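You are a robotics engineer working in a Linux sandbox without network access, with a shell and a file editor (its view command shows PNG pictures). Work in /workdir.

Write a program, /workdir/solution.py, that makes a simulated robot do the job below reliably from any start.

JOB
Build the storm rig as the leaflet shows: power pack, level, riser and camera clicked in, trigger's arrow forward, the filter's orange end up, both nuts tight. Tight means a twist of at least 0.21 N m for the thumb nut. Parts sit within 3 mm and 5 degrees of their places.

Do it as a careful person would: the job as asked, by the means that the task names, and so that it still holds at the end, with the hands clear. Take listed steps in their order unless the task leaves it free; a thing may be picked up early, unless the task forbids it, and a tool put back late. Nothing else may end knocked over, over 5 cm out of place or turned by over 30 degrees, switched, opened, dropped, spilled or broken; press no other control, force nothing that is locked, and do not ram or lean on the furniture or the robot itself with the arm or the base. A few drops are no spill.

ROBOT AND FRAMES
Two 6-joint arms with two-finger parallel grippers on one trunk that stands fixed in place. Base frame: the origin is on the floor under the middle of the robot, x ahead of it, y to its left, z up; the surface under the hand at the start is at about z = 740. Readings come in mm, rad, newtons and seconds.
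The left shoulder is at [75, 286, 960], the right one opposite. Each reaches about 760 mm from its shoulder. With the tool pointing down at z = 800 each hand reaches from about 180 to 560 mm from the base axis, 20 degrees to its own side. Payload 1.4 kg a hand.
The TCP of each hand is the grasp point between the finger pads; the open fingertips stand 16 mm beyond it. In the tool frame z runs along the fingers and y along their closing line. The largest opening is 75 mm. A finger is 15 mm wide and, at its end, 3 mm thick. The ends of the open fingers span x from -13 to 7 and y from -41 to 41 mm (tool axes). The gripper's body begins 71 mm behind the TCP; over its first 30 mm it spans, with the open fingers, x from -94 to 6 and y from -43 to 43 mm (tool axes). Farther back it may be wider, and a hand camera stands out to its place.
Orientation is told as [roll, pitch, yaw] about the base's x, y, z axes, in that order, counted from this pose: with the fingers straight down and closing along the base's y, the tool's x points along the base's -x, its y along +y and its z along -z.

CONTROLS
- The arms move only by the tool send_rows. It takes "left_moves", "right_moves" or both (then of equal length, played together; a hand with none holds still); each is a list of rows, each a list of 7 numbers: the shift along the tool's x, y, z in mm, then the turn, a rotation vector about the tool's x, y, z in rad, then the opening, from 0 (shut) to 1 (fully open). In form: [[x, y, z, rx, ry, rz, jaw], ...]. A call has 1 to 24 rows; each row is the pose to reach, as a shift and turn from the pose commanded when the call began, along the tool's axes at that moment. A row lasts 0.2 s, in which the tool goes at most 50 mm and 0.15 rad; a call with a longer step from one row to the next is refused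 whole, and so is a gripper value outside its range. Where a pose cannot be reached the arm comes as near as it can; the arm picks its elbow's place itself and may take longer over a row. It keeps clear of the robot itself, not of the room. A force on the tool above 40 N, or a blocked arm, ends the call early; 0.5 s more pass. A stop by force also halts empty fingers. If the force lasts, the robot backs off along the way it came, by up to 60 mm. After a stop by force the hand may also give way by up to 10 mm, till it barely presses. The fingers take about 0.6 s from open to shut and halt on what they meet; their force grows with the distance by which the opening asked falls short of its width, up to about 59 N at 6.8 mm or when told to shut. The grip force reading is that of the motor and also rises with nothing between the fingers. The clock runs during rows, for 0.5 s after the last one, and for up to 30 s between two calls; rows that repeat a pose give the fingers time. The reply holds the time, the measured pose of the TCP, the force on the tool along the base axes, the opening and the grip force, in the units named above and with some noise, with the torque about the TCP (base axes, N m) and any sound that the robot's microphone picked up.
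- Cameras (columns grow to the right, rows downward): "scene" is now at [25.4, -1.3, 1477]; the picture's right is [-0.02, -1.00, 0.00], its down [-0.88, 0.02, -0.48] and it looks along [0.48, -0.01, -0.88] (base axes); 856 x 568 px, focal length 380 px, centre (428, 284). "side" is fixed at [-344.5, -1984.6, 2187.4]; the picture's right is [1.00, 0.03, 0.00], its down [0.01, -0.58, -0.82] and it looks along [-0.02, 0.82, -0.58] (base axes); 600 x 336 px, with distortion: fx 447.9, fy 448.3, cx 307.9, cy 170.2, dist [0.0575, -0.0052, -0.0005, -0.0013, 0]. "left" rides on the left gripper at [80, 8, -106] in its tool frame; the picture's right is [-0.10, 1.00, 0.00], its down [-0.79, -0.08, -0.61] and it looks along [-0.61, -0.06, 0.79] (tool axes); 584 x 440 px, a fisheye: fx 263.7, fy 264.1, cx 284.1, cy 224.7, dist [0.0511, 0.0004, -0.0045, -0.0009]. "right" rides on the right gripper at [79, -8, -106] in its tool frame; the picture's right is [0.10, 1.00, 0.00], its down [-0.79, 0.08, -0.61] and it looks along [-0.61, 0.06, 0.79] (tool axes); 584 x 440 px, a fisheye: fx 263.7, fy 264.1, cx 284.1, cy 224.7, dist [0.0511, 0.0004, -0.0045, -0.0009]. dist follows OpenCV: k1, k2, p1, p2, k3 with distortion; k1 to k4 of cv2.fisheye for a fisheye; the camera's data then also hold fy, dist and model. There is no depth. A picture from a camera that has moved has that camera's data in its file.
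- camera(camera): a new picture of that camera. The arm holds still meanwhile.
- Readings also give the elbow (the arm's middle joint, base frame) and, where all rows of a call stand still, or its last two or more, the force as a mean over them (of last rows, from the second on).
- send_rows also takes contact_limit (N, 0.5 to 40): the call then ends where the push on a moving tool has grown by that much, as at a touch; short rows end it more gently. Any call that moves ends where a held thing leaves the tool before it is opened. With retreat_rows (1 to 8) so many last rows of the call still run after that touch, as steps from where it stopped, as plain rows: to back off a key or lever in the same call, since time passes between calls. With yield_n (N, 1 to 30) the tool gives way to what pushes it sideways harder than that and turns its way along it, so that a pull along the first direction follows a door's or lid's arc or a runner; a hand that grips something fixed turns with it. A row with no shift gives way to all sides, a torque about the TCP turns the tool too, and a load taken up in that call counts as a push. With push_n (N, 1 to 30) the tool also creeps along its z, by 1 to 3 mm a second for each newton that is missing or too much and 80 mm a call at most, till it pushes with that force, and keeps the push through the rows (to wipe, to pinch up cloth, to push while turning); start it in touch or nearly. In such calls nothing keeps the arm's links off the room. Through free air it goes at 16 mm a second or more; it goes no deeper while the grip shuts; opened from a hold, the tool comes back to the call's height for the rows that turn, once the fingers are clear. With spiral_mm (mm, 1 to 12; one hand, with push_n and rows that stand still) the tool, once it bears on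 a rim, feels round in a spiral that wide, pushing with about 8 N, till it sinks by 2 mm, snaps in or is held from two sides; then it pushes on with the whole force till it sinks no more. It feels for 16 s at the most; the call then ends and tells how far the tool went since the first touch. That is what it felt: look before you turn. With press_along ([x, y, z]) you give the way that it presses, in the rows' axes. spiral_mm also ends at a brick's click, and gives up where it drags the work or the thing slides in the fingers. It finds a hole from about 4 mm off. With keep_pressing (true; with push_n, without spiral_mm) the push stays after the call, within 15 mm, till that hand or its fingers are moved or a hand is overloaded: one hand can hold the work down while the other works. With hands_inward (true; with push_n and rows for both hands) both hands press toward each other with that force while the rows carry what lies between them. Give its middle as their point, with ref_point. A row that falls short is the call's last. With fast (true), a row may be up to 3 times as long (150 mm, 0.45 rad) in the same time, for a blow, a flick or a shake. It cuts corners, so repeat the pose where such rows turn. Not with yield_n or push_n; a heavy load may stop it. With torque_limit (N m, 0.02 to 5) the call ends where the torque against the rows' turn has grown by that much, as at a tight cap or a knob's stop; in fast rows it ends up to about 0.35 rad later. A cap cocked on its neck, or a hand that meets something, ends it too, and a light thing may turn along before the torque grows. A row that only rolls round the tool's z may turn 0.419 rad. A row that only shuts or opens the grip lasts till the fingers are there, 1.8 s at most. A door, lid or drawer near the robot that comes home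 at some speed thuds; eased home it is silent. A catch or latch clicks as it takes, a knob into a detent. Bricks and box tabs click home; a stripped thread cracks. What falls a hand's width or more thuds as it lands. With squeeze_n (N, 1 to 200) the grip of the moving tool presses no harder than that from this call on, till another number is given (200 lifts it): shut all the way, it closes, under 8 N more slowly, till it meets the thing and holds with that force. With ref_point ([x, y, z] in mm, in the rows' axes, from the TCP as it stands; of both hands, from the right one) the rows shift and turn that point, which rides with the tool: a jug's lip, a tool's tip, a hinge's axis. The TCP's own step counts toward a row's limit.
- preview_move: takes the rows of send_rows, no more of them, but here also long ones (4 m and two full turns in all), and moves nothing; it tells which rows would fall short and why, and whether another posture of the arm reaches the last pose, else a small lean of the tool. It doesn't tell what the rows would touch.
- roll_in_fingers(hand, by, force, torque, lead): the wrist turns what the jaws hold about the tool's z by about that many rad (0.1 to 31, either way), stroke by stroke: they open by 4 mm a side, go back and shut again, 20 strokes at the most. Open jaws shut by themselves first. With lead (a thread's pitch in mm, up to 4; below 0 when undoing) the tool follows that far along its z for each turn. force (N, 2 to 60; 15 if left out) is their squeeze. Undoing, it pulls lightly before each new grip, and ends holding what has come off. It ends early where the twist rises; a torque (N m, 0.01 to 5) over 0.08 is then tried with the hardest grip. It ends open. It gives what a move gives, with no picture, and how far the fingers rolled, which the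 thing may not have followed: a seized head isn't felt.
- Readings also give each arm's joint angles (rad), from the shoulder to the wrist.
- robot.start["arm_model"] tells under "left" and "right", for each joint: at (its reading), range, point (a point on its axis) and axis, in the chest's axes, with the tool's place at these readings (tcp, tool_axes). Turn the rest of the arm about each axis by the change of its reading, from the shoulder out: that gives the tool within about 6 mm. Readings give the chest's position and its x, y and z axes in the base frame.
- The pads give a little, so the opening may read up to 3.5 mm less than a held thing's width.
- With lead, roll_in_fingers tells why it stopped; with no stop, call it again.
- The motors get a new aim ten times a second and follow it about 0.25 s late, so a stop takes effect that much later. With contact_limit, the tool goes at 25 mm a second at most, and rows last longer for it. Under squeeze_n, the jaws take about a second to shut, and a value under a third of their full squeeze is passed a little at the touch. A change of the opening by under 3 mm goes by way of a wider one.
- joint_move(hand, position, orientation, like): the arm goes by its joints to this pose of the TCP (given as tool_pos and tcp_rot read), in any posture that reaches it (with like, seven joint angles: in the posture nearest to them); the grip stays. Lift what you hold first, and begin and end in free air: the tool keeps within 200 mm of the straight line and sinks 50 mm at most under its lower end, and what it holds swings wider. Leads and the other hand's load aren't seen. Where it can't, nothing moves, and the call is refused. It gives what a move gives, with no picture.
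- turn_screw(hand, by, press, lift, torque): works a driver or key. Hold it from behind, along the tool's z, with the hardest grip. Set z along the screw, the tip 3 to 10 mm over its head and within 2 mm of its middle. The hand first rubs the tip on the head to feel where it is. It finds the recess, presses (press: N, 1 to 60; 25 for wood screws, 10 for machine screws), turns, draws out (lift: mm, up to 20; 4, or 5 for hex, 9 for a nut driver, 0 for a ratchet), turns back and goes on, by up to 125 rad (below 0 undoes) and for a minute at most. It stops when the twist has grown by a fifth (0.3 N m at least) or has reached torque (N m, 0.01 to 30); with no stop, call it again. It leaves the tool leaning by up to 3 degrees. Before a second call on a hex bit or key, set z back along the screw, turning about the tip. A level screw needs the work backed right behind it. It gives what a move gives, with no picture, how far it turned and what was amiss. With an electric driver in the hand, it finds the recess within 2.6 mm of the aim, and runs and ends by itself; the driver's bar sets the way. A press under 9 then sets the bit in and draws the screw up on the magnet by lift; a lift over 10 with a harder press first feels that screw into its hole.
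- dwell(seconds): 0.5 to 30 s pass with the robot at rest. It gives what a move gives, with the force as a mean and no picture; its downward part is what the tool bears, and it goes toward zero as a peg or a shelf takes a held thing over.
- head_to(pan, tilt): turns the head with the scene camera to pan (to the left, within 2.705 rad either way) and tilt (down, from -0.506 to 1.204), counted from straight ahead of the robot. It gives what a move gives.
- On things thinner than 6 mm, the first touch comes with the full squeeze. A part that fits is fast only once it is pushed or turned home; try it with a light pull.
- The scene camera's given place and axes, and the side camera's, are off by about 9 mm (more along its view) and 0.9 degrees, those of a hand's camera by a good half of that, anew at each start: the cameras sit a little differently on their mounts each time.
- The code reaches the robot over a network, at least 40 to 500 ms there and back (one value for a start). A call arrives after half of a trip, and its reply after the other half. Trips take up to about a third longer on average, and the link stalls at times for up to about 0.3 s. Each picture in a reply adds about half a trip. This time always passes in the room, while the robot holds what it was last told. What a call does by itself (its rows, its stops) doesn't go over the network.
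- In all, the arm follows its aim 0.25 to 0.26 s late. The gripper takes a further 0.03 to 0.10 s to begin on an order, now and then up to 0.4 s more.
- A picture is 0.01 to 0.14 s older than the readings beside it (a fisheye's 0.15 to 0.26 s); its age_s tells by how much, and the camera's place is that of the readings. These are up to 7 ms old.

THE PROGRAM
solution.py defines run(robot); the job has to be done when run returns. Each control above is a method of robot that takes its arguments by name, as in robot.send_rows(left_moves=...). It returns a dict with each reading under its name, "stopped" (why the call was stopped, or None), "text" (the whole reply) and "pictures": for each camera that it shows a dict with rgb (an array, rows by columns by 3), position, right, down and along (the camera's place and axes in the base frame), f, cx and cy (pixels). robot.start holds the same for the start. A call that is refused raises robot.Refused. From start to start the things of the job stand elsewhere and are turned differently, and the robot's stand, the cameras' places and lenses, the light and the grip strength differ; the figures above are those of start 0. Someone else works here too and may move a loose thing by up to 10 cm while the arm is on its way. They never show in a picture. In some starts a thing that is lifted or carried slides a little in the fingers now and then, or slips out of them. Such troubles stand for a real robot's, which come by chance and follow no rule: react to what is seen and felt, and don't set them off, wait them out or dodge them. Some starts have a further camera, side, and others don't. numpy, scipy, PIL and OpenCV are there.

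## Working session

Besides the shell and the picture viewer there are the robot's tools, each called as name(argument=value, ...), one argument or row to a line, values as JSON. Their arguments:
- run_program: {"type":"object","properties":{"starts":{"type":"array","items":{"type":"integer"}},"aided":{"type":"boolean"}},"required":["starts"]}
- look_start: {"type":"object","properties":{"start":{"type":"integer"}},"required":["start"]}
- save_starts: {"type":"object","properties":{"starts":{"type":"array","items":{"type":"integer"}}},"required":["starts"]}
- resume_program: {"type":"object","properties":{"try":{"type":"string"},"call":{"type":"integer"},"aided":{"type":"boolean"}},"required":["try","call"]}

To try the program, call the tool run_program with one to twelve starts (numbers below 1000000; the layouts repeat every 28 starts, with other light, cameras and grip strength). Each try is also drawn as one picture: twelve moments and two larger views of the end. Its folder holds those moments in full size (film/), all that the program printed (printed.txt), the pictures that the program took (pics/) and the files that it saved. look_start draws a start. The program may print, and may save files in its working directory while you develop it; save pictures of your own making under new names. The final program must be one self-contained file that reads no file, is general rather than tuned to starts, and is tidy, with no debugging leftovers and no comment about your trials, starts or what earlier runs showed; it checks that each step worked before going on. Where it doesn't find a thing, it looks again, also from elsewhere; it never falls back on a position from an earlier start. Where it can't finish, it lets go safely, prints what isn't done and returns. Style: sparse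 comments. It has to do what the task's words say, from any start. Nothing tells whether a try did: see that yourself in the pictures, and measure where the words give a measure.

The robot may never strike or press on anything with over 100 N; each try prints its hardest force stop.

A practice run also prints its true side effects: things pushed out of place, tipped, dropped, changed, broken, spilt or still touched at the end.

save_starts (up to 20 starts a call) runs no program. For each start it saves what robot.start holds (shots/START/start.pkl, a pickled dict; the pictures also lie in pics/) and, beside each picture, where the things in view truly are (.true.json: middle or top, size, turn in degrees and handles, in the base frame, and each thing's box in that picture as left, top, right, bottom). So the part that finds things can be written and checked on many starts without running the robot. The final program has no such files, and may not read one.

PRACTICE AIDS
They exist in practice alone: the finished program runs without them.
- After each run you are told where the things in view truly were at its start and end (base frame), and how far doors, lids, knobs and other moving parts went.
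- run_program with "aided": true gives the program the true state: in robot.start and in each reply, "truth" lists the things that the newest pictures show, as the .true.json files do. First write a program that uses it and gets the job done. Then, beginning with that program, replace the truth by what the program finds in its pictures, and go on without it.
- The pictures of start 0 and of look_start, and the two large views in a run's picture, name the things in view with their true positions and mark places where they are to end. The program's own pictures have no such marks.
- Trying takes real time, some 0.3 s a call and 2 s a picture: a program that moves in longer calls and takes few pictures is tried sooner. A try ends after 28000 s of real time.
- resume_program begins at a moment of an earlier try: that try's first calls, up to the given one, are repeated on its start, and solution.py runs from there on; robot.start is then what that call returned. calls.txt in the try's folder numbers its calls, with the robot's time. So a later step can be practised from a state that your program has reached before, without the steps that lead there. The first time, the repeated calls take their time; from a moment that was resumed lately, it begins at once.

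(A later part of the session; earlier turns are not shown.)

```bash
cd /workdir && cat src/d_view.py
```

```text
# ---------------------------------------------------------------- pictures

FAINT, PALE = 0.2, 0.7


def told_pose(picture):
    axes = np.array([picture[k] for k in ('right', 'down', 'along')]).T
    return pose(picture['position'], Rotation.from_matrix(axes).as_matrix())


def tone(rgb):
    """Colours in units of how much a surface's look may vary."""
    t = np.log(np.maximum(rgb, 0) + 0.2) @ np.float32([[0.9, 5, 0], [0.9, -5, -5], [0.9, 0, 5]])
    t[..., 1:] /= np.sqrt(1 + norm(t[..., 1:]) / 1.5)[..., None]
    return t.astype(np.float32)


def likeness(a, b):
    return np.exp(-0.5 * ((a - b) ** 2).sum(-1))


class View:
    """One picture, with its colours scaled so that the table is a neutral 1."""

    def __init__(self, picture, camera):
        self.camera = camera
        self.f = np.array([picture['f'], picture.get('fy', picture['f'])])
        self.c = np.array([picture['cx'], picture['cy']])
        self.fisheye = np.array(picture['dist']) if picture.get('model') == 'fisheye' else None
        self.raw = np.asarray(picture['rgb'], np.float32)
        self.size = np.array(self.raw.shape[1::-1])
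        self.blocked = np.zeros(self.raw.shape[:2], np.uint8)
        self.rgb = self.tones = None

    def balance(self, spots, white):
        """Divides by the table's colour at `spots`, which mostly show it. `white` serves if they are too few."""
        light = 1.0
        if len(spots) > 40:
            logs = np.log(self.sample(spots, cv2.blur(self.raw, (3, 3))) + 1)
            feature = np.c_[logs.mean(1) * 0.25, logs[:, 0] - logs[:, 1], logs[:, 2] - logs[:, 1]]
            crowd = (norm(feature[:, None] - feature) < 0.04).sum(1) * np.exp(2 * logs.min(1))
            like = norm(feature - feature[crowd.argmax()]) < 0.06
            white = np.exp(np.median(logs[like], 0))

            def terms(uv):
                x, y = ((uv - self.c) / 300).T
                return np.stack([1 + 0 * x, x, y, x * x, x * y, y * y], 1)
            A, b = terms(spots[like]), (logs[like] - np.log(white)).mean(1)
            w = np.ones(len(b))
            for _ in range(4):
                k = np.linalg.solve(A.T @ (A * w[:, None]) + np.eye(6), A.T @ (w * b))
                w = 1 / (1 + ((b - A @ k) / 0.03) ** 2)
            coarse = terms(grid(*(np.linspace(0, n, 16) for n in self.size))) @ k
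            coarse = np.clip(coarse, (A @ k).min(), (A @ k).max()).reshape(16, 16).T
            light = cv2.resize(np.exp(coarse), tuple(self.size))[..., None]
        self.rgb = (self.raw / white / light).astype(np.float32)
        self.tones = tone(cv2.GaussianBlur(self.rgb, (0, 0), 0.6))
        return white

    def block(self, X, radii):
        X = apply(inv(self.camera.T), X)
        for uv, x, r in zip(self.project(X), X, radii):
            if x[2] > r:
                cv2.circle(self.blocked, tuple(uv.astype(int).tolist()), int(r * self.f[0] / x[2]) + 3, 1, -1)

    def project(self, X):
        if self.fisheye is None:
            return self.c + self.f * X[..., :2] / np.maximum(X[..., 2:], 1)
        r = np.hypot(X[..., 0], X[..., 1]) + 1e-9
        t = np.minimum(np.arctan2(r, X[..., 2]), 1.5)
        return self.c + self.f * X[..., :2] * (t * np.polyval([*self.fisheye[::-1], 1], t * t) / r)[..., None]

    def rays(self, uv):
        m = (np.asarray(uv, float) - self.c) / self.f
        if self.fisheye is None:
            return unit(np.concatenate([m, np.ones_like(m[..., :1])], -1))
        r = t = norm(m)[..., None] + 1e-9
        for _ in range(5):
            t = r / np.polyval([*self.fisheye[::-1], 1], t * t)
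        return np.concatenate([m / r * np.sin(t), np.cos(t)], -1)

    def pixel(self, X):
        return self.project(apply(inv(self.camera.T), X))

    def sample(self, uv, image):
        flat = np.asarray(uv, np.float32).reshape(-1, 2)
        if not len(flat):
            return np.zeros(np.shape(uv)[:-1] + image.shape[2:])
        spots = np.resize(flat, (-(-len(flat) // 512), 512, 2))
        out = cv2.remap(image, spots, None, cv2.INTER_LINEAR, borderMode=cv2.BORDER_REPLICATE)
        return out.reshape(-1, *image.shape[2:])[:len(flat)].reshape(np.shape(uv)[:-1] + image.shape[2:])

    def shows(self, uv, margin=3):
        inside = ((uv > margin) & (uv < self.size - 1 - margin)).all(-1)
        if self.fisheye is not None:
            inside &= norm(uv - self.c) < 296 - margin
        return inside & (self.sample(uv, self.blocked) == 0)


def first_hits(scene, dirs, shrink=0.0, up=EZ):
    """Casts rays from the camera into a list of (shape, pose in the camera's frame)."""
    best, owner = np.full(len(dirs), np.inf), np.full(len(dirs), -1)
    colour, normal = np.tile([0.92, 0.92, 0.92, 1], (len(dirs), 1)), np.zeros((len(dirs), 3))
    for i, (shape, M) in enumerate(scene):
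        t, which, n = shape.cast(-M[:3, 3] @ M[:3, :3], dirs @ M[:3, :3], shrink)
        m = t < best
        best[m], owner[m], colour[m], normal[m] = t[m], i, shape.colours[which[m]], n[m] @ M[:3, :3].T
    shade = colour[:, 3] + (1 - colour[:, 3]) * np.maximum(normal @ up, 0)
    return best, owner, colour[:, :3] * shade[:, None], normal


def thinned(index, most):
    return index[np.unique(np.linspace(0, len(index) - 1, min(most, len(index))).astype(int))]


class Match:
    """Compares parts, a list of (shape, pose in the subject's frame), with a picture.

    M stands for the subject's pose in the camera's frame; `others` may hide it.
    A `stray` subject may lie anywhere: its whole outline has to show, and bright metal may mirror anything.
    """

    def __init__(self, view, parts, others, stray=False):
        self.view, self.parts, self.others, self.stray, self.up = view, parts, others, stray, view.camera.T[2, :3]
        self.skin = np.vstack([apply(L, shape.skin) for shape, L in parts])
        self.middle = (self.skin.min(0) + self.skin.max(0)) / 2
        self.reach = norm(self.skin - self.middle).max()

    def glossy(self, colours):
        return self.stray & (colours.min(-1) > 0.65)

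    def alike(self, uv, colours):
        off = self.view.sample(uv, self.view.tones) - tone(colours)
        off[..., 0] -= self.glossy(colours) * np.clip(off[..., 0], 0, 1.5)
        return likeness(off, 0)

    def size(self, M):
        return self.view.f[0] * self.reach / max(norm(apply(M, self.middle)), self.reach)

    def nearby(self, M, extra=0.0):
        def cone(X, reach):
            return unit(X), np.arcsin(reach / norm(X)) if reach < norm(X) else PI
        axis, width = cone(apply(M, self.middle), self.reach)
        cones = [cone(apply(N, shape.middle), shape.reach) for shape, N in self.others]
        return [other for other, (a, w) in zip(self.others, cones) if np.arccos(min(a @ axis, 1)) < width + w + extra]

    def edges(self, M, others, most):
        """The edge points that the picture should show, with the colours to either side."""
        view, own = self.view, [(shape, M @ L) for shape, L in self.parts]
        rows = []
        for (shape, L), (_, N) in zip(self.parts, own):
            P, T, fillet, keep = shape.outline(inv(N)[:3, 3])
            rows.append(np.c_[apply(L, P), T @ L[:3, :3].T, fillet][keep])
        rows = np.vstack(rows)
        P, fillet, X = rows[:, :3], rows[:, 6], apply(M, rows[:, :3])
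        uv = view.project(X)
        along = view.project(X + rows[:, 3:6] @ M[:3, :3].T) - uv
        index = thinned(np.flatnonzero(view.shows(uv) & (X[:, 2] > 5) & (norm(along) > 0.12)), 3 * most)
        scene = own + others
        depth = first_hits(scene, unit(X[index]), 0.3)[0]
        index = thinned(index[depth > norm(X[index]) - 0.5 - 1.5 * fillet[index]], most)
        uv, normal = uv[index], unit(along[index]) @ [[0, 1], [-1, 0]]
        aside = normal * (1.2 + 0.45 * fillet[index] * view.f[0] / norm(X[index]))[:, None]
        sides = first_hits(scene, view.rays(np.vstack([uv - aside, uv + aside])), up=self.up)
        (t0, t1), (o0, o1), (c0, c1), (n0, n1) = (np.split(x, 2) for x in sides)
        strong = norm(c1 - c0) > 0.2
        crease = ((n0 * n1).sum(1) < 0.8) | (o0 != o1) | (np.abs(np.minimum(t0, 1e4) - np.minimum(t1, 1e4)) > 8)
        in0, in1 = ((o >= 0) & (o < len(own)) for o in (o0, o1))
        real, outward = (strong | crease) & (in0 | in1), normal * (1.0 * in0 - in1)[:, None]
        trust = np.where((in0 != in1) & self.glossy(np.where(in0[:, None], c0, c1)), PALE, np.where(strong, 1, FAINT))
        return Edges(view, *(values[real] for values in (P[index], uv, normal, outward, c1 - c0, trust)))

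    def face(self, M, others, most):
        """Pixels that the parts should cover, their colours, and which of them nothing else hides."""
        view, own = self.view, [(shape, M @ L) for shape, L in self.parts]
        uv = np.clip(view.project(apply(M, self.skin)), -100, view.size + 100)
        lo, hi = uv.min(0) - 1, uv.max(0) + 1
        step = max(1.0, np.sqrt(np.prod(hi - lo) / (3 * most)))
        uv = grid(*(np.arange(a + step / 2, b, step) for a, b in zip(lo, hi)))
        depth, owner, colour, _ = first_hits(own, view.rays(uv), up=self.up)
        index = thinned(np.flatnonzero(owner >= 0), most)
        free = view.shows(uv[index]) & (first_hits(others, view.rays(uv[index]))[0] > depth[index])
        return uv[index], colour[index], free

    def colours(self, M):
        """The share of the parts that is in sight, and how well its colours agree. The hand may shade them."""
        uv, colours, free = self.face(M, self.nearby(M), 400)
        if free.sum() < 5:
            return 0.0, 0.0
        shades = (1, 0.75, 0.5) if norm(apply(M, self.middle)) < 180 else (1,)
        return free.mean(), max(self.alike(uv[free], shade * colours[free]).mean() for shade in shades)

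    def favour(self, M, N=None):
        """From -1 to 1: how the picture sides with M against N, or against no subject at all."""
        others = self.nearby(M)
        uv = np.vstack([uv[free] for uv, _, free in (self.face(P, others, 1500) for P in (M, N) if P is not None)])
        scenes = [[(shape, P @ L) for shape, L in self.parts if P is not None] + others for P in (M, N)]
        due = [tone(first_hits(scene, self.view.rays(uv), up=self.up)[2]) for scene in scenes]
        shown, apart = self.view.sample(uv, self.view.tones), norm(due[0] - due[1])
        votes = (norm(shown - due[1]) - norm(shown - due[0])) / np.maximum(apart, 1)
        return votes[apart > 1.5].sum() / ((apart > 1.5).sum() + 15)

    def pixel_rates(self, M):
        moved = self.view.project(apply(M @ twist(np.vstack([np.zeros(6), 1e-4 * np.eye(6)])), self.middle))
        return moved[0], (moved[1:] - moved[0]).T / 1e-4

    def search(self, M, spread, turns):
        """Shifts and turns the parts' look across the picture. Gives (score, pose) for each turn."""
        view, size = self.view, self.size(M)
        centre, J = self.pixel_rates(M)
        C = J @ spread @ J.T + np.eye(2)
        span = np.minimum(3 * np.sqrt(np.diag(C)), 110)
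        step = max(np.clip(size / 22, 1, 3.5), np.sqrt(span.prod() / 350))
        shifts = grid(*(np.arange(-(s // step), s // step + 1) * step for s in span))
        far = ((shifts @ np.linalg.inv(C)) * shifts).sum(1)
        shifts, far = shifts[far < 9.5][:, None], far[far < 9.5]
        soft = cv2.GaussianBlur(view.rgb, (0, 0), 0.5 * step)
        hiders = self.hiders(M, centre, span + 1.3 * size)
        found = []
        for turn in turns:
            N = M @ pose(self.middle) @ spin(2, turn) @ pose(-self.middle)
            edges, (uv, colours, _) = self.edges(N, [], 110), self.face(N, [], 90)
            if len(edges.uv) < 6 or len(uv) < 4:
                continue
            at, across = edges.uv + shifts, (0.7 + 0.8 * step) * edges.normal
            response = np.minimum(edges.response(view.sample(at + across, soft) - view.sample(at - across, soft)), 1)
            alike = self.alike(uv + shifts, colours)
            score = 1 - 0.012 * far
            for value, where, weight in ((response, at, edges.trust), (alike, uv + shifts, np.ones(len(uv)))):
                score = score * ((value + (0.4 - value) * view.sample(where, hiders)) @ weight) / weight.sum()
            found.append((score.max(), self.steer(N, spread, centre + shifts[score.argmax(), 0])))
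        return found

    def hiders(self, M, centre, span):
        """1 at the pixels about `centre` where something lies before the parts."""
        view = self.view
        mask = np.ones(view.blocked.shape, np.float32)
        lo, hi = np.maximum(centre - span, 1).astype(int), np.minimum(centre + span, view.size - 1).astype(int)
        if (hi > lo + 1).all():
            counts = np.minimum(hi - lo, 70)
            uv = grid(*(np.linspace(a, b, n) for a, b, n in zip(lo, hi - 1, counts)))
            depth = first_hits(self.nearby(M, span.max() / view.f[0]), view.rays(uv))[0]
            hidden = (depth < norm(apply(M, self.middle)) + 0.3 * self.reach) | ~view.shows(uv, 1)
            mask[lo[1]:hi[1], lo[0]:hi[0]] = cv2.resize(np.float32(hidden.reshape(counts).T), tuple(hi - lo))
        return mask

    def steer(self, M, spread, target):
        for _ in range(3):
            centre, J = self.pixel_rates(M)
            M = M @ twist(spread @ J.T @ np.linalg.solve(J @ spread @ J.T + 0.1 * np.eye(2), target - centre))
        return M

    def refine(self, M, prior, spread, reaches):
        """Fits the pose to the picture's edges. Gives it, the share of the edges found, and what they tell (6x6)."""
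        stiff, others = np.linalg.inv(spread), self.nearby(M, 0.05)
        for reach in reaches:
            edges = self.edges(M, others, 450)
            if len(edges.uv) < 10:
                return M, 0.0, np.zeros((6, 6))
            offset, quality = edges.offsets(reach)
            length = edges.trust.sum() * min(1.0, 6 * self.size(M) / len(offset))
            weight = quality * edges.trust * min(length, 60) / edges.trust.sum() / 0.45 ** 2
            for width in np.linspace(reach, max(0.3 * reach, 0.6), 4):
                J, moved = edges.rates(M)
                miss = offset - moved
                w = weight / (1 + (miss / width) ** 2) ** 2
                info = J.T @ (J * w[:, None])
                M = M @ twist(np.linalg.solve(info + stiff, J.T @ (w * miss) + stiff @ untwist(inv(M) @ prior)))
        found, pale, weight = (quality > 0.3) & (np.abs(miss) < 1.2), edges.trust == PALE, edges.trust ** 2
        share = np.average(found, weights=weight)
        lopsided = self.stray * norm(((found - share) * weight) @ edges.outward) / weight.sum()
        if pale.mean() > 0.3:
            share = min(share, found[pale].mean() + 0.1)
        return M, share * (1 - 1.5 * lopsided), info


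class Edges:
    def __init__(self, view, P, uv, normal, outward, change, trust):
        self.view, self.P, self.uv, self.normal = view, P, uv, normal
        self.outward, self.change, self.trust = outward, change, trust

    def response(self, step):
        """How well the colour steps (..., edge, 3) match the expected ones; 1 is well."""
        signed = np.einsum('...ij,ij->...i', step, unit(self.change) / (0.1 + 0.3 * norm(self.change))[:, None])
        return np.where(self.trust == 1, np.maximum(signed, 0), norm(step) / 0.25)

    def offsets(self, reach):
        """Distance along each normal to the best matching step in the picture, and its quality."""
        s = np.arange(-reach - 1.5, reach + 1.6, 0.5)
        across, side = self.uv + s[:, None, None] * self.normal, self.normal @ [[0, 1], [-1, 0]]
        profile = sum(self.view.sample(across + k * side, self.view.rgb) for k in (-1, 0, 1)) / 3
        response = self.response(profile[4:] - profile[:-4])
        a, b, c, s = response[:-2], response[1:-1], response[2:], s[3:-3]
        merit = np.where((b >= a) & (b > c), np.minimum(b, 1.2) + 0.1 * b, 0) * np.exp(-(s[:, None] / reach) ** 2)
        k, n = merit.argmax(0), np.arange(len(side))
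        a, b, c = a[k, n], b[k, n], c[k, n]
        offset = s[k] + 0.25 * np.clip((a - c) / np.minimum(a - 2 * b + c, -1e-6), -1, 1)
        return offset, np.where(merit[k, n] > 0, np.clip((b - 0.2) / 0.6, 0, 1), 0)

    def rates(self, M):
        X = apply(M, self.P)
        uv = self.view.project(X)
        grad = ((self.view.project(X + 0.1 * M[:3, :3].T[:, None]) - uv) * self.normal).sum(-1).T * 10
        return np.hstack([grad, np.cross(self.P, grad)]), ((uv - self.uv) * self.normal).sum(1)
```

```bash
cd /workdir && sed -n 1,215p src/h_eyes.py; cat dev.py
```

```text
# ---------------------------------------------------------------- seeing

Fit = namedtuple('Fit', 'M prior spread info merit')
# What gives a thing away: a colour, the heights at which it shows, and the width of that patch.
CUES = {PLATE: (YELLOW, [9], 200), ROOF: (SLATE, [3], 190), LEAFLET: (PAPER, [90, 130, 170], 250),
        RISER: (BLUE, [35], 50), NUT: (RED, [10], 28), LEVEL: (LIME, [18], 18), TRIGGER: (ORANGE, [20], 36),
        FILTER_STAND: (AMBER, [85, 95], 40), CAMERA: (BLACK, [35], 100), POST_STAND: (STEEL, [40, 70, 100, 130], 14),
        PACK: (BLACK, [22], 50), WEIGHT: (GREY, [10], 48), HOLDER: (GREY, [10, 25, 45, 65], 50)}
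KIT = [*CUES, WEIGHT, NUT]
IN_STANDS = {FILTER_STAND: [(kind, pose((0, y, 5)) @ spin(0, 0.03)) for kind, y in zip(FILTERS, (-20.5, 20.5))],
             POST_STAND: [(POST, pose((-35, 0, 5))), (POST, pose((35, 0, 5)))]}
MERITS = (0.62, 0.48)
UPRIGHT = np.array([0.15, 0.002, 0.002])
ADRIFT = np.array([4, 4, 4, 0.1, 0.1, 0.1])
BETWEEN_VIEWS = np.diag(np.square([1.2, 1.2, 1.2, 0.01, 0.01, 0.01]))


def on_table(shift, turn):
    return np.r_[shift, shift, UPRIGHT, turn]


class Eyes:
    """Keeps track of the arms and of the things on the table."""

    def __init__(self, robot):
        self.robot, self.belief, self.rng = robot, Belief(), np.random.default_rng(0)
        self.arms = [Arm(self.belief, name) for name in ('left', 'right')]
        self.neck = Frame(self.belief, np.eye(4), np.zeros(6))
        self.head = Frame(self.belief, np.eye(4), [6, 6, 9, 0.012, 0.012, 0.012], self.neck)
        self.catch, self.sprung = None, False
        self.whites, self.table = {}, np.array([[200.0, -600], [750, 350]])
        self.take(robot.start)
        for arm in self.arms:
            arm.mount = inv(arm.told(arm.q)) @ told_pose(robot.start['pictures'][arm.name])
            arm.camera = Frame(self.belief, arm.mount, [4, 4, 7, 0.007, 0.007, 0.007], arm)
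        self.things = [Thing(self.belief, kind) for kind in sorted(KIT, key=KIT.index)]
        self.plate = self.things[0]
        for stand in self.things[:]:
            for kind, local in IN_STANDS.get(stand.kind, ()):
                self.things.append(Thing(self.belief, kind))
                self.things[-1].reset(stand, local, [1.2, 0.8, 0.4, 0.02, 0.006, 0.015])
                self.things[-1].known, self.things[-1].rack = True, (stand, local)

    def take(self, reply):
        for arm in self.arms:
            turn = Rotation.from_euler('xyz', reply[arm.name + '_tcp_rot']).as_matrix()
            arm.read(pose(reply[arm.name + '_tool_pos'], turn) @ TOOL_DOWN)
            arm.opening, arm.borne = reply[arm.name + '_grip_width'], reply[arm.name + '_wrist_force'][2] > 9
        return self.listen(reply)

    def listen(self, reply):
        for sound in re.findall(r'\w+', str(reply.get('heard', ''))):
            self.catch = sound if sound in ('snap', 'pop') else self.catch
            self.sprung = {'snap': False, 'pop': True}.get(sound, self.sprung)
        return reply

    def clicked(self):
        return self.catch == 'snap'

    def present(self):
        return [t for t in self.things if all(u.known for u in self.things if t.rides_on(u))]

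    def riders(self, thing):
        return [t for t in self.things if t.rides_on(thing) and t.known or t is thing]

    # -- pictures

    def picture(self, arm=None):
        name = arm.name if arm else 'scene'
        return self.view(self.listen(self.robot.camera(camera=name))['pictures'][name], arm)

    def view(self, picture, arm=None):
        if not arm:
            self.neck.local = told_pose(picture)
        view = View(picture, arm.camera if arm else self.head)
        for other in self.arms:
            links = UPPER_BALLS, FOREARM_BALLS, WRIST_BALLS, hand_balls(other.opening)
            for T, balls in zip(other.kin.frames(other.q), links[:0 if other is arm else 2 if other.held else 4]):
                view.block(apply(T, balls[:, :3]), balls[:, 3] + 3)
        spots = grid(*(np.linspace(40, n - 40, 34) for n in view.size))
        ground = self.ground(view, spots)
        bare = view.shows(spots) & (ground > self.table[0]).all(1) & (ground < self.table[1]).all(1)
        bare &= first_hits(self.scene(view), view.rays(spots))[1] < 0
        self.whites[arm] = view.balance(spots[bare], self.whites.get(arm, 150.0))
        return view

    @staticmethod
    def ground(view, uv):
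        eye, rays = view.camera.T[:3, 3], view.rays(uv) @ view.camera.T[:3, :3].T
        return eye[:2] + rays[:, :2] * (TABLE - eye[2]) / np.minimum(rays[:, 2:], -0.01)

    def scene(self, view, apart=()):
        to_camera = inv(view.camera.T)
        scene = [(t.shape, to_camera @ t.T) for t in self.present() if t not in apart]
        scene.append((SHELF, to_camera @ pose((7, 0, 0))))
        for arm in self.arms:
            if arm.held or arm.camera is view.camera:
                hand = fingers(FINGER_ROOTS, arm.opening) + ([] if arm in apart else fingers(FINGER_TIPS, arm.opening))
                scene += [(shape, to_camera @ arm.T @ L) for shape, L in hand + [(GRIPPER_BODY, np.eye(4))]]
        return scene

    def match(self, view, thing):
        riders = self.riders(thing)
        return Match(view, [(t.shape, inv(thing.T) @ t.T) for t in riders], self.scene(view, riders), thing.fallen)

    # -- following what is known

    def fit(self, match, M, spread, turns=None):
        """The best fit near M. `turns` are tried about the subject's z on top of its doubt."""
        size, J = match.size(M), match.pixel_rates(M)[1]
        loose = np.sqrt(np.diag(J @ spread @ J.T).max() + size ** 2 * np.diag(spread)[3:].max())
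        starts = [(M, M)]
        if turns is not None or loose > 2:
            pace = np.clip(3.5 / size, 0.06, 0.2)
            count = int(min(2.5 * np.sqrt(spread[5, 5]), 0.5) / pace)
            found = sorted(match.search(M, spread, np.arange(-count, count + 1) * pace if turns is None else turns),
                           key=lambda item: -item[0])
            starts = []
            for score, N in found:
                if score > 0.7 * found[0][0] and all(gap(N, other)[1] > 0.5 for other, _ in starts):
                    starts.append((N, M if turns is None else pose(M[:3, 3], N[:3, :3])))
        fits = []
        for N, prior in starts[:4]:
            reach = np.clip(min(2.5 * loose, size / 6), 3, 9)
            N, share, info = match.refine(N, prior, spread, np.geomspace(reach, 2, 3 + (reach > 5)))
            fits.append(Fit(N, prior, spread, info, share * np.sqrt(match.colours(N)[1])))
        return max(fits, key=lambda fit: fit.merit, default=Fit(M, M, spread, np.zeros((6, 6)), 0.0))

    def accept(self, view, frame, fit):
        shift, after = untwist(inv(fit.prior) @ fit.M), np.linalg.inv(np.linalg.inv(fit.spread) + fit.info)
        self.belief.correct(self.belief.relation(frame, view.camera), fit.spread, shift, after)

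    def expected(self, view, frame):
        M = inv(view.camera.T) @ frame.T
        blur = norm(M[:3, 3]) / view.f[0]
        noise = np.r_[np.full(3, 0.1 + 0.25 * blur), np.full(3, 0.002 + 0.002 * blur)]
        return M, self.belief.spread(frame, view.camera) + np.diag(noise ** 2)

    def see_fingers(self, view, arm):
        match = Match(view, fingers(FINGER_TIPS, arm.opening), self.scene(view, [arm]))
        M, spread = self.expected(view, arm)
        fit = self.fit(match, M, spread)
        if fit.merit > 0.5:
            self.accept(view, arm, fit)

    def track(self, view, thing, learn=True, least=0.45):
        """True if the thing shows where it is expected, False if it should but doesn't, None if it is out of sight."""
        match, (M, spread) = self.match(view, thing), self.expected(view, thing)
        in_sight = match.colours(M)[0]
        if in_sight < 0.15:
            return None
        fit = self.fit(match, M, spread)
        shift = untwist(inv(M) @ fit.M)
        surprise = shift @ np.linalg.solve(spread, shift)
        if fit.merit > least and surprise < (40 if fit.merit < 0.7 else 80):
            if learn:
                self.accept(view, thing, fit)
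            return True
        return False if in_sight > (0.6 if fit.merit > 0.15 else 0.25) else None

    def middle(self, thing):
        return apply(thing.T, thing.shape.middle)

    def loose(self):
        return [t for t in self.things if t.known and t.parent is None]

    def look(self, arm, *subjects):
        """Follows what a hand's camera shows, the subjects each by itself. Gives the view and what was seen."""
        view, seen = self.picture(arm), {}
        away = {t: norm(self.middle(t) - view.camera.T[:3, 3]) for t in self.loose() if t.kind is not LEAFLET}
        if not arm.held:
            self.see_fingers(view, arm)
        near = sorted((t for t in away if away[t] < 330 + 2 * t.shape.reach), key=lambda t: away[t] / t.shape.reach)
        racked = [t for t in self.things if t.parent in near and t.parent.kind in IN_STANDS]
        for thing in dict.fromkeys([*near, *racked, *subjects]):
            seen[thing] = self.track(view, thing)
        verdicts = Counter(seen.values())
        if verdicts[False] > max(verdicts[True], 1):
            # When most things seem to have moved, it is the arm that stands off its reading.
            arm.forget(Kinematics.SLACK, 1.0, 4 * Kinematics.SPREAD[Kinematics.SLACK])
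            seen = {thing: verdict or self.track(view, thing) for thing, verdict in seen.items()}
        for thing in near:
            in_sight = self.match(view, thing).colours(inv(view.camera.T) @ thing.T)[0]
            missed = seen[thing] is False and (any(seen.values()) or thing in subjects and thing is not self.plate)
            if not thing.fallen and (missed or not thing.examined and in_sight > 0.7 and away[thing] < 340):
                seen[thing] = self.examine(view, thing, seen[thing])
            if seen[thing]:
                thing.misses = 0
                if thing.kind.rests and len(thing.kind.twins) == 1 and thing.front < 1.5 and away[thing] < 340:
                    self.check_front(view, thing)
        return view, seen

    def check_front(self, view, thing):
        """Some parts look much the same from behind. Adds up the evidence, and turns the part about if need be."""
        match, (M, spread) = self.match(view, thing), self.expected(view, thing)
        ahead, about = (self.fit(match, P, spread + np.diag(on_table(2, 0.01) ** 2)) for P in (M, M @ spin(2, PI)))
        thing.front += match.favour(ahead.M, about.M) + 4 * (ahead.merit - about.merit)
        if thing.front < -0.4:
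            self.note('turned about', thing.kind.name, thing.front)
            thing.front *= -1
            thing.reset(None, thing.T @ spin(2, PI), ADRIFT / 2 if thing.fallen else on_table(3, 0.04))
            self.track(view, thing)

    def examine(self, view, thing, seen):
        """Makes sure which way round a thing stands, and looks for it near by if it has been moved."""
        if thing.examined and not thing.kind.grips:
            return None
        match, spot = self.match(view, thing), self.middle(thing)[:2]
        merit = self.fit(match, *self.expected(view, thing)).merit if seen else 0.0
        if not (seen and thing.kind.round):
            seen = self.find(view, thing, max(merit + 0.04, 0.55), [spot], 4) or seen
        if not seen:
            spots = [other for other in self.likely_spots(view, thing, 8) if norm(other - spot) < 160]
            seen = any(self.find(view, thing, least, spots) for least in MERITS)
        if not seen and norm(self.middle(thing) - view.camera.T[:3, 3]) < 340:
import os
os.environ['OMP_NUM_THREADS']=os.environ['OPENBLAS_NUM_THREADS']='1'
import sys,glob,pickle,json,time
from PIL import Image
for _f in sorted(glob.glob('/workdir/src/*.py')): exec(compile(open(_f).read(),_f,'exec'))
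cv2.setNumThreads(1)
np.set_printoptions(precision=2,suppress=True,linewidth=200)
def logs(pat):
    out=[]
    for f in sorted(glob.glob(f'/workdir/runs/{pat}/log.pkl')):
        for tag,c,r in pickle.load(open(f,'rb')): out.append((f.split('/')[-2],tag,c,r))
    return out
def sheet(ims,cols,name='/workdir/tmp/m.png'):
    ims=list(ims); h=max(i.shape[0] for i in ims); w=max(i.shape[1] for i in ims)
    ims=[np.pad(i,((0,h-i.shape[0]),(0,w-i.shape[1]),(0,0))) for i in ims]
    while len(ims)%cols: ims.append(np.zeros_like(ims[0]))
    Image.fromarray(np.vstack([np.hstack(ims[i:i+cols]) for i in range(0,len(ims),cols)])).save(name)
PAL=[(255,0,255),(0,255,255),(0,255,0),(255,0,0)]
def zoom(view,c,span,n=500,draw=(),gamma=.7,label=None):
    """virtual camera on point c (camera frame); draw = list of uv arrays"""
    a=unit(c); D=np.linalg.norm(c); u=unit(-EX+a[0]*a) if view.fisheye is not None else unit(EX-a[0]*a); v=np.cross(a,u); s=(np.arange(n)-n/2)*span/n
    uv=view.project(c+s[None,:,None]*u+s[:,None,None]*v).astype(np.float32)
    im=cv2.remap(view.raw,uv,None,cv2.INTER_CUBIC); im=(255*np.clip(im/255,0,1)**gamma).astype(np.uint8)
    for k,pts in enumerate(draw):
        if not len(pts): continue
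        d=view.rays(pts); d=d*(D/(d@a))[:,None]; xy=np.c_[d@u,d@v]*n/span+n/2
        for x,y in xy:
            if 0<=x<n and 0<=y<n: cv2.circle(im,(int(x*16),int(y*16)),14,PAL[k%4],-1,cv2.LINE_AA,4)
    if label is not None: cv2.putText(im,str(label),(3,16),0,.55,(255,0,0),2)
    return im
def overlay(E,view,k=1.,label=None,crop=None):
    im=cv2.resize(np.clip(view.rgb*170,0,255).astype(np.uint8),None,fx=k,fy=k,interpolation=cv2.INTER_CUBIC)
    for t in E.present():
        m=Match(view,[(t.shape,np.eye(4))],E.scene(view,[t])); M=inv(view.camera.T)@t.T
        e=m.edges(M,m.nearby(M),int(np.clip(m.size(M)*2.5*k,15,250)))
        for x,y in (e.uv+.5)*k-.5: cv2.circle(im,(int(x*16),int(y*16)),9,PAL[0],-1,cv2.LINE_AA,4)
    if crop: im=np.ascontiguousarray(im[int(crop[1]*k):int(crop[3]*k),int(crop[0]*k):int(crop[2]*k)])
    if label is not None: cv2.putText(im,str(label),(3,16),0,.55,(255,0,0),2)
    return im
def truth_of(s):
    T={}
    for f in sorted(glob.glob(f'/workdir/shots/{s%28}/pics/*.true.json')):
        for t in json.load(open(f))['things']: T[(t['name'],tuple(t['centre']))]=t
    return list(T.values())
def errors(E,truth):
    out={}
    for i,t in enumerate(E.things):
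        ts=[u for u in truth if u['name']==t.kind.name]
        if t not in E.present(): out[t]=None; continue
        if not ts: continue
        c=apply(t.T,t.shape.middle); u=min(ts,key=lambda u:norm(np.array(u['centre'])-c))
        out[t]=np.r_[c-u['centre'],0 if t.kind.round else np.degrees(wrap(yaw_of(t.T)-np.radians(u['yaw']),t.kind.period))]
    return out
def short(t): return t.kind.name.split()[-1][:4]
class Still:
    def __init__(s,start): s.start=start
def calls(run):
    d=glob.glob(f'/workdir/runs/{run}')[-1]; L=pickle.load(open(d+'/calls.pkl','rb')); n=L[0][2].get('offset',0)
    F={c:sorted(glob.glob(f'{d}/pics/*_{c}.png'),key=lambda f:int(f.split('/')[-1].split('_')[0])) for c in ('left','right','scene','side')}
    for name,kw,r,t in L:
        if name=='note': continue
        r['no']=n
        for c,p in r.get('pictures',{}).items(): p['file']=F[c].pop(0) if F.get(c) else None
        n+=1
    return L
def pic(p): return {**p,'rgb':np.array(Image.open(p['file']).convert('RGB'))}
exec(open('/workdir/rec.py').read()); np.set_printoptions(precision=2)
def start_of(L): return {**L[0][2],'pictures':{k:pic(p) for k,p in L[0][2]['pictures'].items()}}
def shots_of(E,L):
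    for name,kw,r,t in L[1:]:
        if name=='note' or 'refused' in r: continue
        if 'left_tool_pos' in r: E.take(r)
        for c,p in r['pictures'].items():
            yield {a.name:a for a in E.arms}.get(c),pic(p),r
RUNS14=[f'014_start{s}' for s in (30,31,32,34,35,36,45,47,50,52,54,55)]
def moment(run,n):
    """state just before picture call n, the view, and the arm"""
    L=calls(run); k=-1; state=None
    for name,kw,r,t in L:
        if name=='note':
            if r[0]=='state': state=r[1]
        elif 'refused' not in r and r['no']==n:
            E=thaw(state,Still(None)); c=kw['camera']; arm={a.name:a for a in E.arms}.get(c); p=pic(r['pictures'][c])
            E.picture=lambda a=None:E.view(p,arm); return E,arm,r
def closeup(E,v,t,span=None,n=400,label=None,things=None):
    M=inv(v.camera.T)@t.T; d=[]
    for u in things or [t]:
        m=Match(v,[(u.shape,np.eye(4))],E.scene(v,[u])); N=inv(v.camera.T)@u.T; d.append(m.edges(N,m.nearby(N),300).uv)
    return zoom(v,apply(M,t.shape.middle),span or 2.6*t.shape.reach,n,d,label=label)
def kind(E,k): return [t for t in E.things if t.kind is k]
def state(run,n,R=None):
    """last frozen state at or before call n"""
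    L=calls(run); st=None
    for name,kw,r,t in L:
        if name=='note':
            if r[0]=='state': st=r[1]
            if r[0]=='mark': st=r[3]
        elif 'refused' not in r and r['no']>n: break
    E=thaw(st,R or Still(None)); return E
def tilt(g): return round(float(np.degrees(lean_of(g.T@TOOL_DOWN))))
def wl(found): return sorted((round(float(c),1),a.name[0],tilt(g)) for (a,g),c in found.items())[:8]
Thing.astray=False; Thing.front=0.0
```

```bash
cd /workdir && cat rec.py && cat tmp/o.py && python show.py 037_start166 2 560 612 | cut -c1-220 | head -80
```

```text
import sys, pickle, time, traceback, base64, zlib, io
np.set_printoptions(precision=1,suppress=True,linewidth=200)
class Rec:
    def __init__(s,robot): s.r=robot; s.start=robot.start; s.Refused=robot.Refused; s.log=[('start',{},s.strip(robot.start),0)]; s.t0=time.process_time(); s.last=robot.start; s.n=0
    def strip(s,r): return {**r,'pictures':{k:{a:b for a,b in p.items() if a!='rgb'} for k,p in r.get('pictures',{}).items()}}
    def __getattr__(s,name):
        def f(**kw):
            try: r=getattr(s.r,name)(**kw)
            except s.Refused as e: s.log.append((name,kw,{'refused':str(e)},time.process_time()-s.t0)); raise
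            s.n+=1; s.log.append((name,kw,s.strip(r),time.process_time()-s.t0)); s.last={**s.last,**r}; return r
        return f
    def note(s,*a): s.log.append(('note',{},tuple(list(x) if isinstance(x,list) else x for x in a),time.process_time()-s.t0))
_run=run
def run(robot):
    R=Rec(robot); globals()['print']=lambda *a:R.note('PRINT',*a)
    try: main(R)
    except Exception: R.note('CRASH',traceback.format_exc()[-900:] if not isinstance(sys.exc_info()[1],Setback) else sys.exc_info()[1].args)
    finally:
        del globals()['print']; pickle.dump(R.log,open('calls.pkl','wb'))
        print('cpu %.0f calls %d'%(time.process_time()-R.t0,R.n),[str(l[2])[:200] for l in R.log if l[0]=='note' and l[2][0] not in('mark','state')][-1:])
KINDS={k.name:k for k in (PLATE,LEVEL,PACK,WEIGHT,RISER,CAMERA,TRIGGER,HOLDER,DARK_FILTER,TALL_FILTER,POST,ROOF,NUT)}
ALLK={**KINDS,**{k.name:k for k in (FILTER_STAND,POST_STAND,LEAFLET)}}
class _P(pickle.Pickler):
    def persistent_id(s,o):
        if isinstance(o,Kind): return 'K'+o.name
        if isinstance(o,Shape): return 'S'+[n for n,k in ALLK.items() if k.shape is o][0]
        if type(o).__name__ in('Rec','Still','Mock'): return 'R'
        if isinstance(o,type) and o.__name__ in ('Seat','Builder','Belief','Arm','Frame','Thing','Kinematics','Grip','Way'): return 'C'+o.__name__
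def freeze(E):
    f=io.BytesIO(); _P(f).dump(E); return zlib.compress(f.getvalue())
def thaw(b,R=None):
    u=pickle.Unpickler.__new__(_U); u.__init__(io.BytesIO(zlib.decompress(b))); u.R=R; E=u.load()
    if isinstance(E,Builder) and getattr(E,'placed',None) is None: E.placed=E.plate.T
    if isinstance(E,Builder) and not hasattr(E,'tries'): E.tries=Counter()
    return E
class _U(pickle.Unpickler):
    def persistent_load(s,p): return s.R if p=='R' else ALLK[p[1:]] if p[0]=='K' else ALLK[p[1:]].shape if p[0]=='S' else globals()[p[1:]]
Arm.aim=np.eye(4); Thing.front=0.; Thing.fallen=False; Thing.misses=0; Thing.haunts=[]; Arm.failures=0; Arm.sure=True
def _short(t): return t.kind.name.split()[-1][:4] if isinstance(t,Thing) else 'F'
if not hasattr(Eyes,'note'):
    Eyes.note=lambda s,*a: s.robot.note(*a) if hasattr(s.robot,'note') else None
    _fit0,_track0,_look0,_find0,_pic0=Eyes.fit,Eyes.track,Eyes.look,Eyes.find,Eyes.picture
    TR=[]
    def _fit(s,m,M,S,turns=None):
        f=_fit0(s,m,M,S,turns); sh=untwist(inv(M)@f.M); s.lastfit=f'{f.merit:.2f}/{sh@np.linalg.solve(S,sh):.0f}'; return f
    def _track(s,v,t,*a,**k):
        s.lastfit=''; x=_track0(s,v,t,*a,**k)
        if s.lastfit: TR.append({True:'',False:'!',None:'?'}[x]+_short(t)+s.lastfit)
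        return x
    def _find(s,v,t,*a,**k):
        T=t.T; was=t.known; x=_find0(s,v,t,*a,**k)
        if x and was: TR.append(f'FOUND {_short(t)} {norm(T[:3,3]-t.T[:3,3]):.0f}mm {np.degrees(gap(T,t.T)[1]):.0f}deg')
        elif not was: TR.append(('+' if x else '-')+_short(t))
        return x
    def _pic(s,arm=None):
        if isinstance(s.robot,Rec): s.note('state',freeze(s))
        return _pic0(s,arm)
    def _wrap(f,tag):
        def g(s,*a,**k):
            TR.clear(); x=f(s,*a,**k); s.note(tag,' '.join(TR)); return x
        return g
    Eyes.fit,Eyes.track,Eyes.find,Eyes.picture=_fit,_track,_find,_pic
    Eyes.look,Eyes.survey=_wrap(Eyes.look,'look'),_wrap(Eyes.survey,'survey')
    _do0=Builder.do_step
    def _do(s,step):
        if isinstance(s.robot,Rec): s.note('mark',step,s.robot.n,freeze(s))
        return _do0(s,step)
    Builder.do_step=_do
    Skills.see_held=_wrap(Skills.see_held,'held')
def from_truth(E,truth,sd=6):
    T={}
    for t in truth: T.setdefault(t['name'],[]).append(t)
    for th in E.things:
        k=th.kind
        if k in IN_STANDS:
            ms=[t for kk,_ in IN_STANDS[k] for t in T.get(kk.name,[])]
            if ms: th.reset(None,standing(*np.mean([m['centre'][:2] for m in ms],0),-PI/2),on_table(sd,.05)); th.known=True
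        elif th.parent is None and T.get(k.name):
            t=T[k.name].pop(); th.reset(None,standing(*t['centre'][:2],np.radians(t['yaw']))@pose(-k.shape.middle*(1,1,0)),on_table(sd,.05)); th.known=True
Eyes.catch=None; Eyes.sprung=False
Arm.borne=False
EX=np.eye(3)[0]
def _measure(self,H,miss,noise):
    S,N=H@self.P@H.T,np.diag(np.square(noise)); self.correct(H,S+N,miss,0*N)
Belief.measure=_measure
"""python tmp/o.py RUN calls : overlay before the look"""
exec(open('dev.py').read())
ims=[]
for n in map(int,sys.argv[2:]):
    E,arm,r=moment(sys.argv[1],n); v=E.picture(); ims.append(overlay(E,v,1.3,n))
sheet(ims,2)
== 037_start166
560 l 16 {'contact_limit': 6} [366.1 -32.6 932.3] F [-1. -0. 1.] w 15.2 stopped in row 15 (left hand): touch
560 lowered [-0.7 -0.2 1.3]
561 l 8 {'push_n': 6} [365.8 -32.4 931.4] F [2. -1. 7.] w 15.2 
562 look plat0.66/1
562 held post0.75/2
562 seen [-0.8 0.2 1.1]
565 look plat0.66/0 post0.73/3
565 left [-0.2 0.1 1.5] None True
565 step 12 rain roof left 38.0 0.9 False
568 look roof0.92/2 stan0.84/2
570 look roof0.88/1 stan0.81/0
571 l 7 {'contact_limit': 14} [439.7 213.7 762.1] F [-2. -0. 1.] w 31.4 
572 l 3 {'contact_limit': 14} [438.8 212.4 761.7] F [1. -0. -0.] w 31.4 
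577 look 
577 held roof0.34/7
578 l 4 {'contact_limit': 16} [366.8 -126. 988.8] F [3. -3. 0.] w 13.5 
579 l 3 {'contact_limit': 16} [366.6 -125.4 986.8] F [1. -0. -2.] w 13.5 
580 look 
580 held roof0.39/4
581 l 3 {'contact_limit': 16} [367.1 -125.9 986.5] F [2. -2. -1.] w 13.5 
582 l 3 {'contact_limit': 16} [367.4 -125.9 984. ] F [2. -1. -1.] w 13.5 
583 l 3 {'contact_limit': 16} [367. -125.4 984. ] F [3. -3. -1.] w 13.5 
584 look 
584 held roof0.38/0
584 aimed [-0.2 0.1 19.8]
585 l 10 {'contact_limit': 6} [367.6 -130.7 980.2] F [0. 0. 0.] w 13.5 stopped in row 6 (left hand): touch
585 lowered [5.6 0.9 15.9]
586 l 6 {'push_n': 8, 'spiral_mm': 3} [367.5 -131.2 972.9] F [2. 2. 7.] w 13.5 the left tool went since the first touch: [0.1, 1.7, -5.0]
586 spiral [7. 1.2 8.6]
587 l 8 {'push_n': 6} [367. -131.1 973.1] F [0. 2. 6.] w 13.5 
588 look 
588 held roof0.49/3
588 seen [6.8 0.7 8.5]
593 look 
593 held roof0.35/1
594 l 5 {'contact_limit': 16} [366.5 -125.6 984.9] F [-1. 1. -3.] w 13.5 
595 l 3 {'contact_limit': 16} [367.1 -126. 988.2] F [-0. 0. -2.] w 13.5 
596 look 
596 held roof0.37/0
597 l 3 {'contact_limit': 16} [367.4 -124.3 984.6] F [3. -3. -0.] w 13.5 
598 l 3 {'contact_limit': 16} [366.6 -124.7 985. ] F [2. -2. -1.] w 13.5 
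599 l 3 {'contact_limit': 16} [366.7 -126.3 986.3] F [3. -3. -0.] w 13.5 
600 look 
600 held roof0.35/2
600 aimed [0.8 -0.3 22.2]
604 l 10 {'contact_limit': 6} [367.7 -129.4 981.9] F [-1. 2. -2.] w 13.5 stopped in row 4 (left hand): touch
604 lowered [4. 0.9 17.6]
605 l 6 {'push_n': 8, 'spiral_mm': 3} [368.2 -130.4 974. ] F [1. -0. 5.] w 13.5 the left tool went since the first touch: [0.1, 1.7, -5.7] stopped in row 6 (left hand): it sank and bears again, or is held from two sides
605 spiral [6.2 1.6 9.8]
606 l 8 {'push_n': 6} [367.8 -130.5 973. ] F [2. -1. 8.] w 13.5 
607 look 
607 held roof0.47/3
607 seen [6.2 1.3 8.4]
610 look !plat0.32/14 !roof0.59/120 !plat0.57/81 !roof0.59/78
610 left [0. 0. 0.] None False
```

```bash
cd /workdir && python tmp/o.py 037_start166 577 584 588 610
```

```text
(no output)
```

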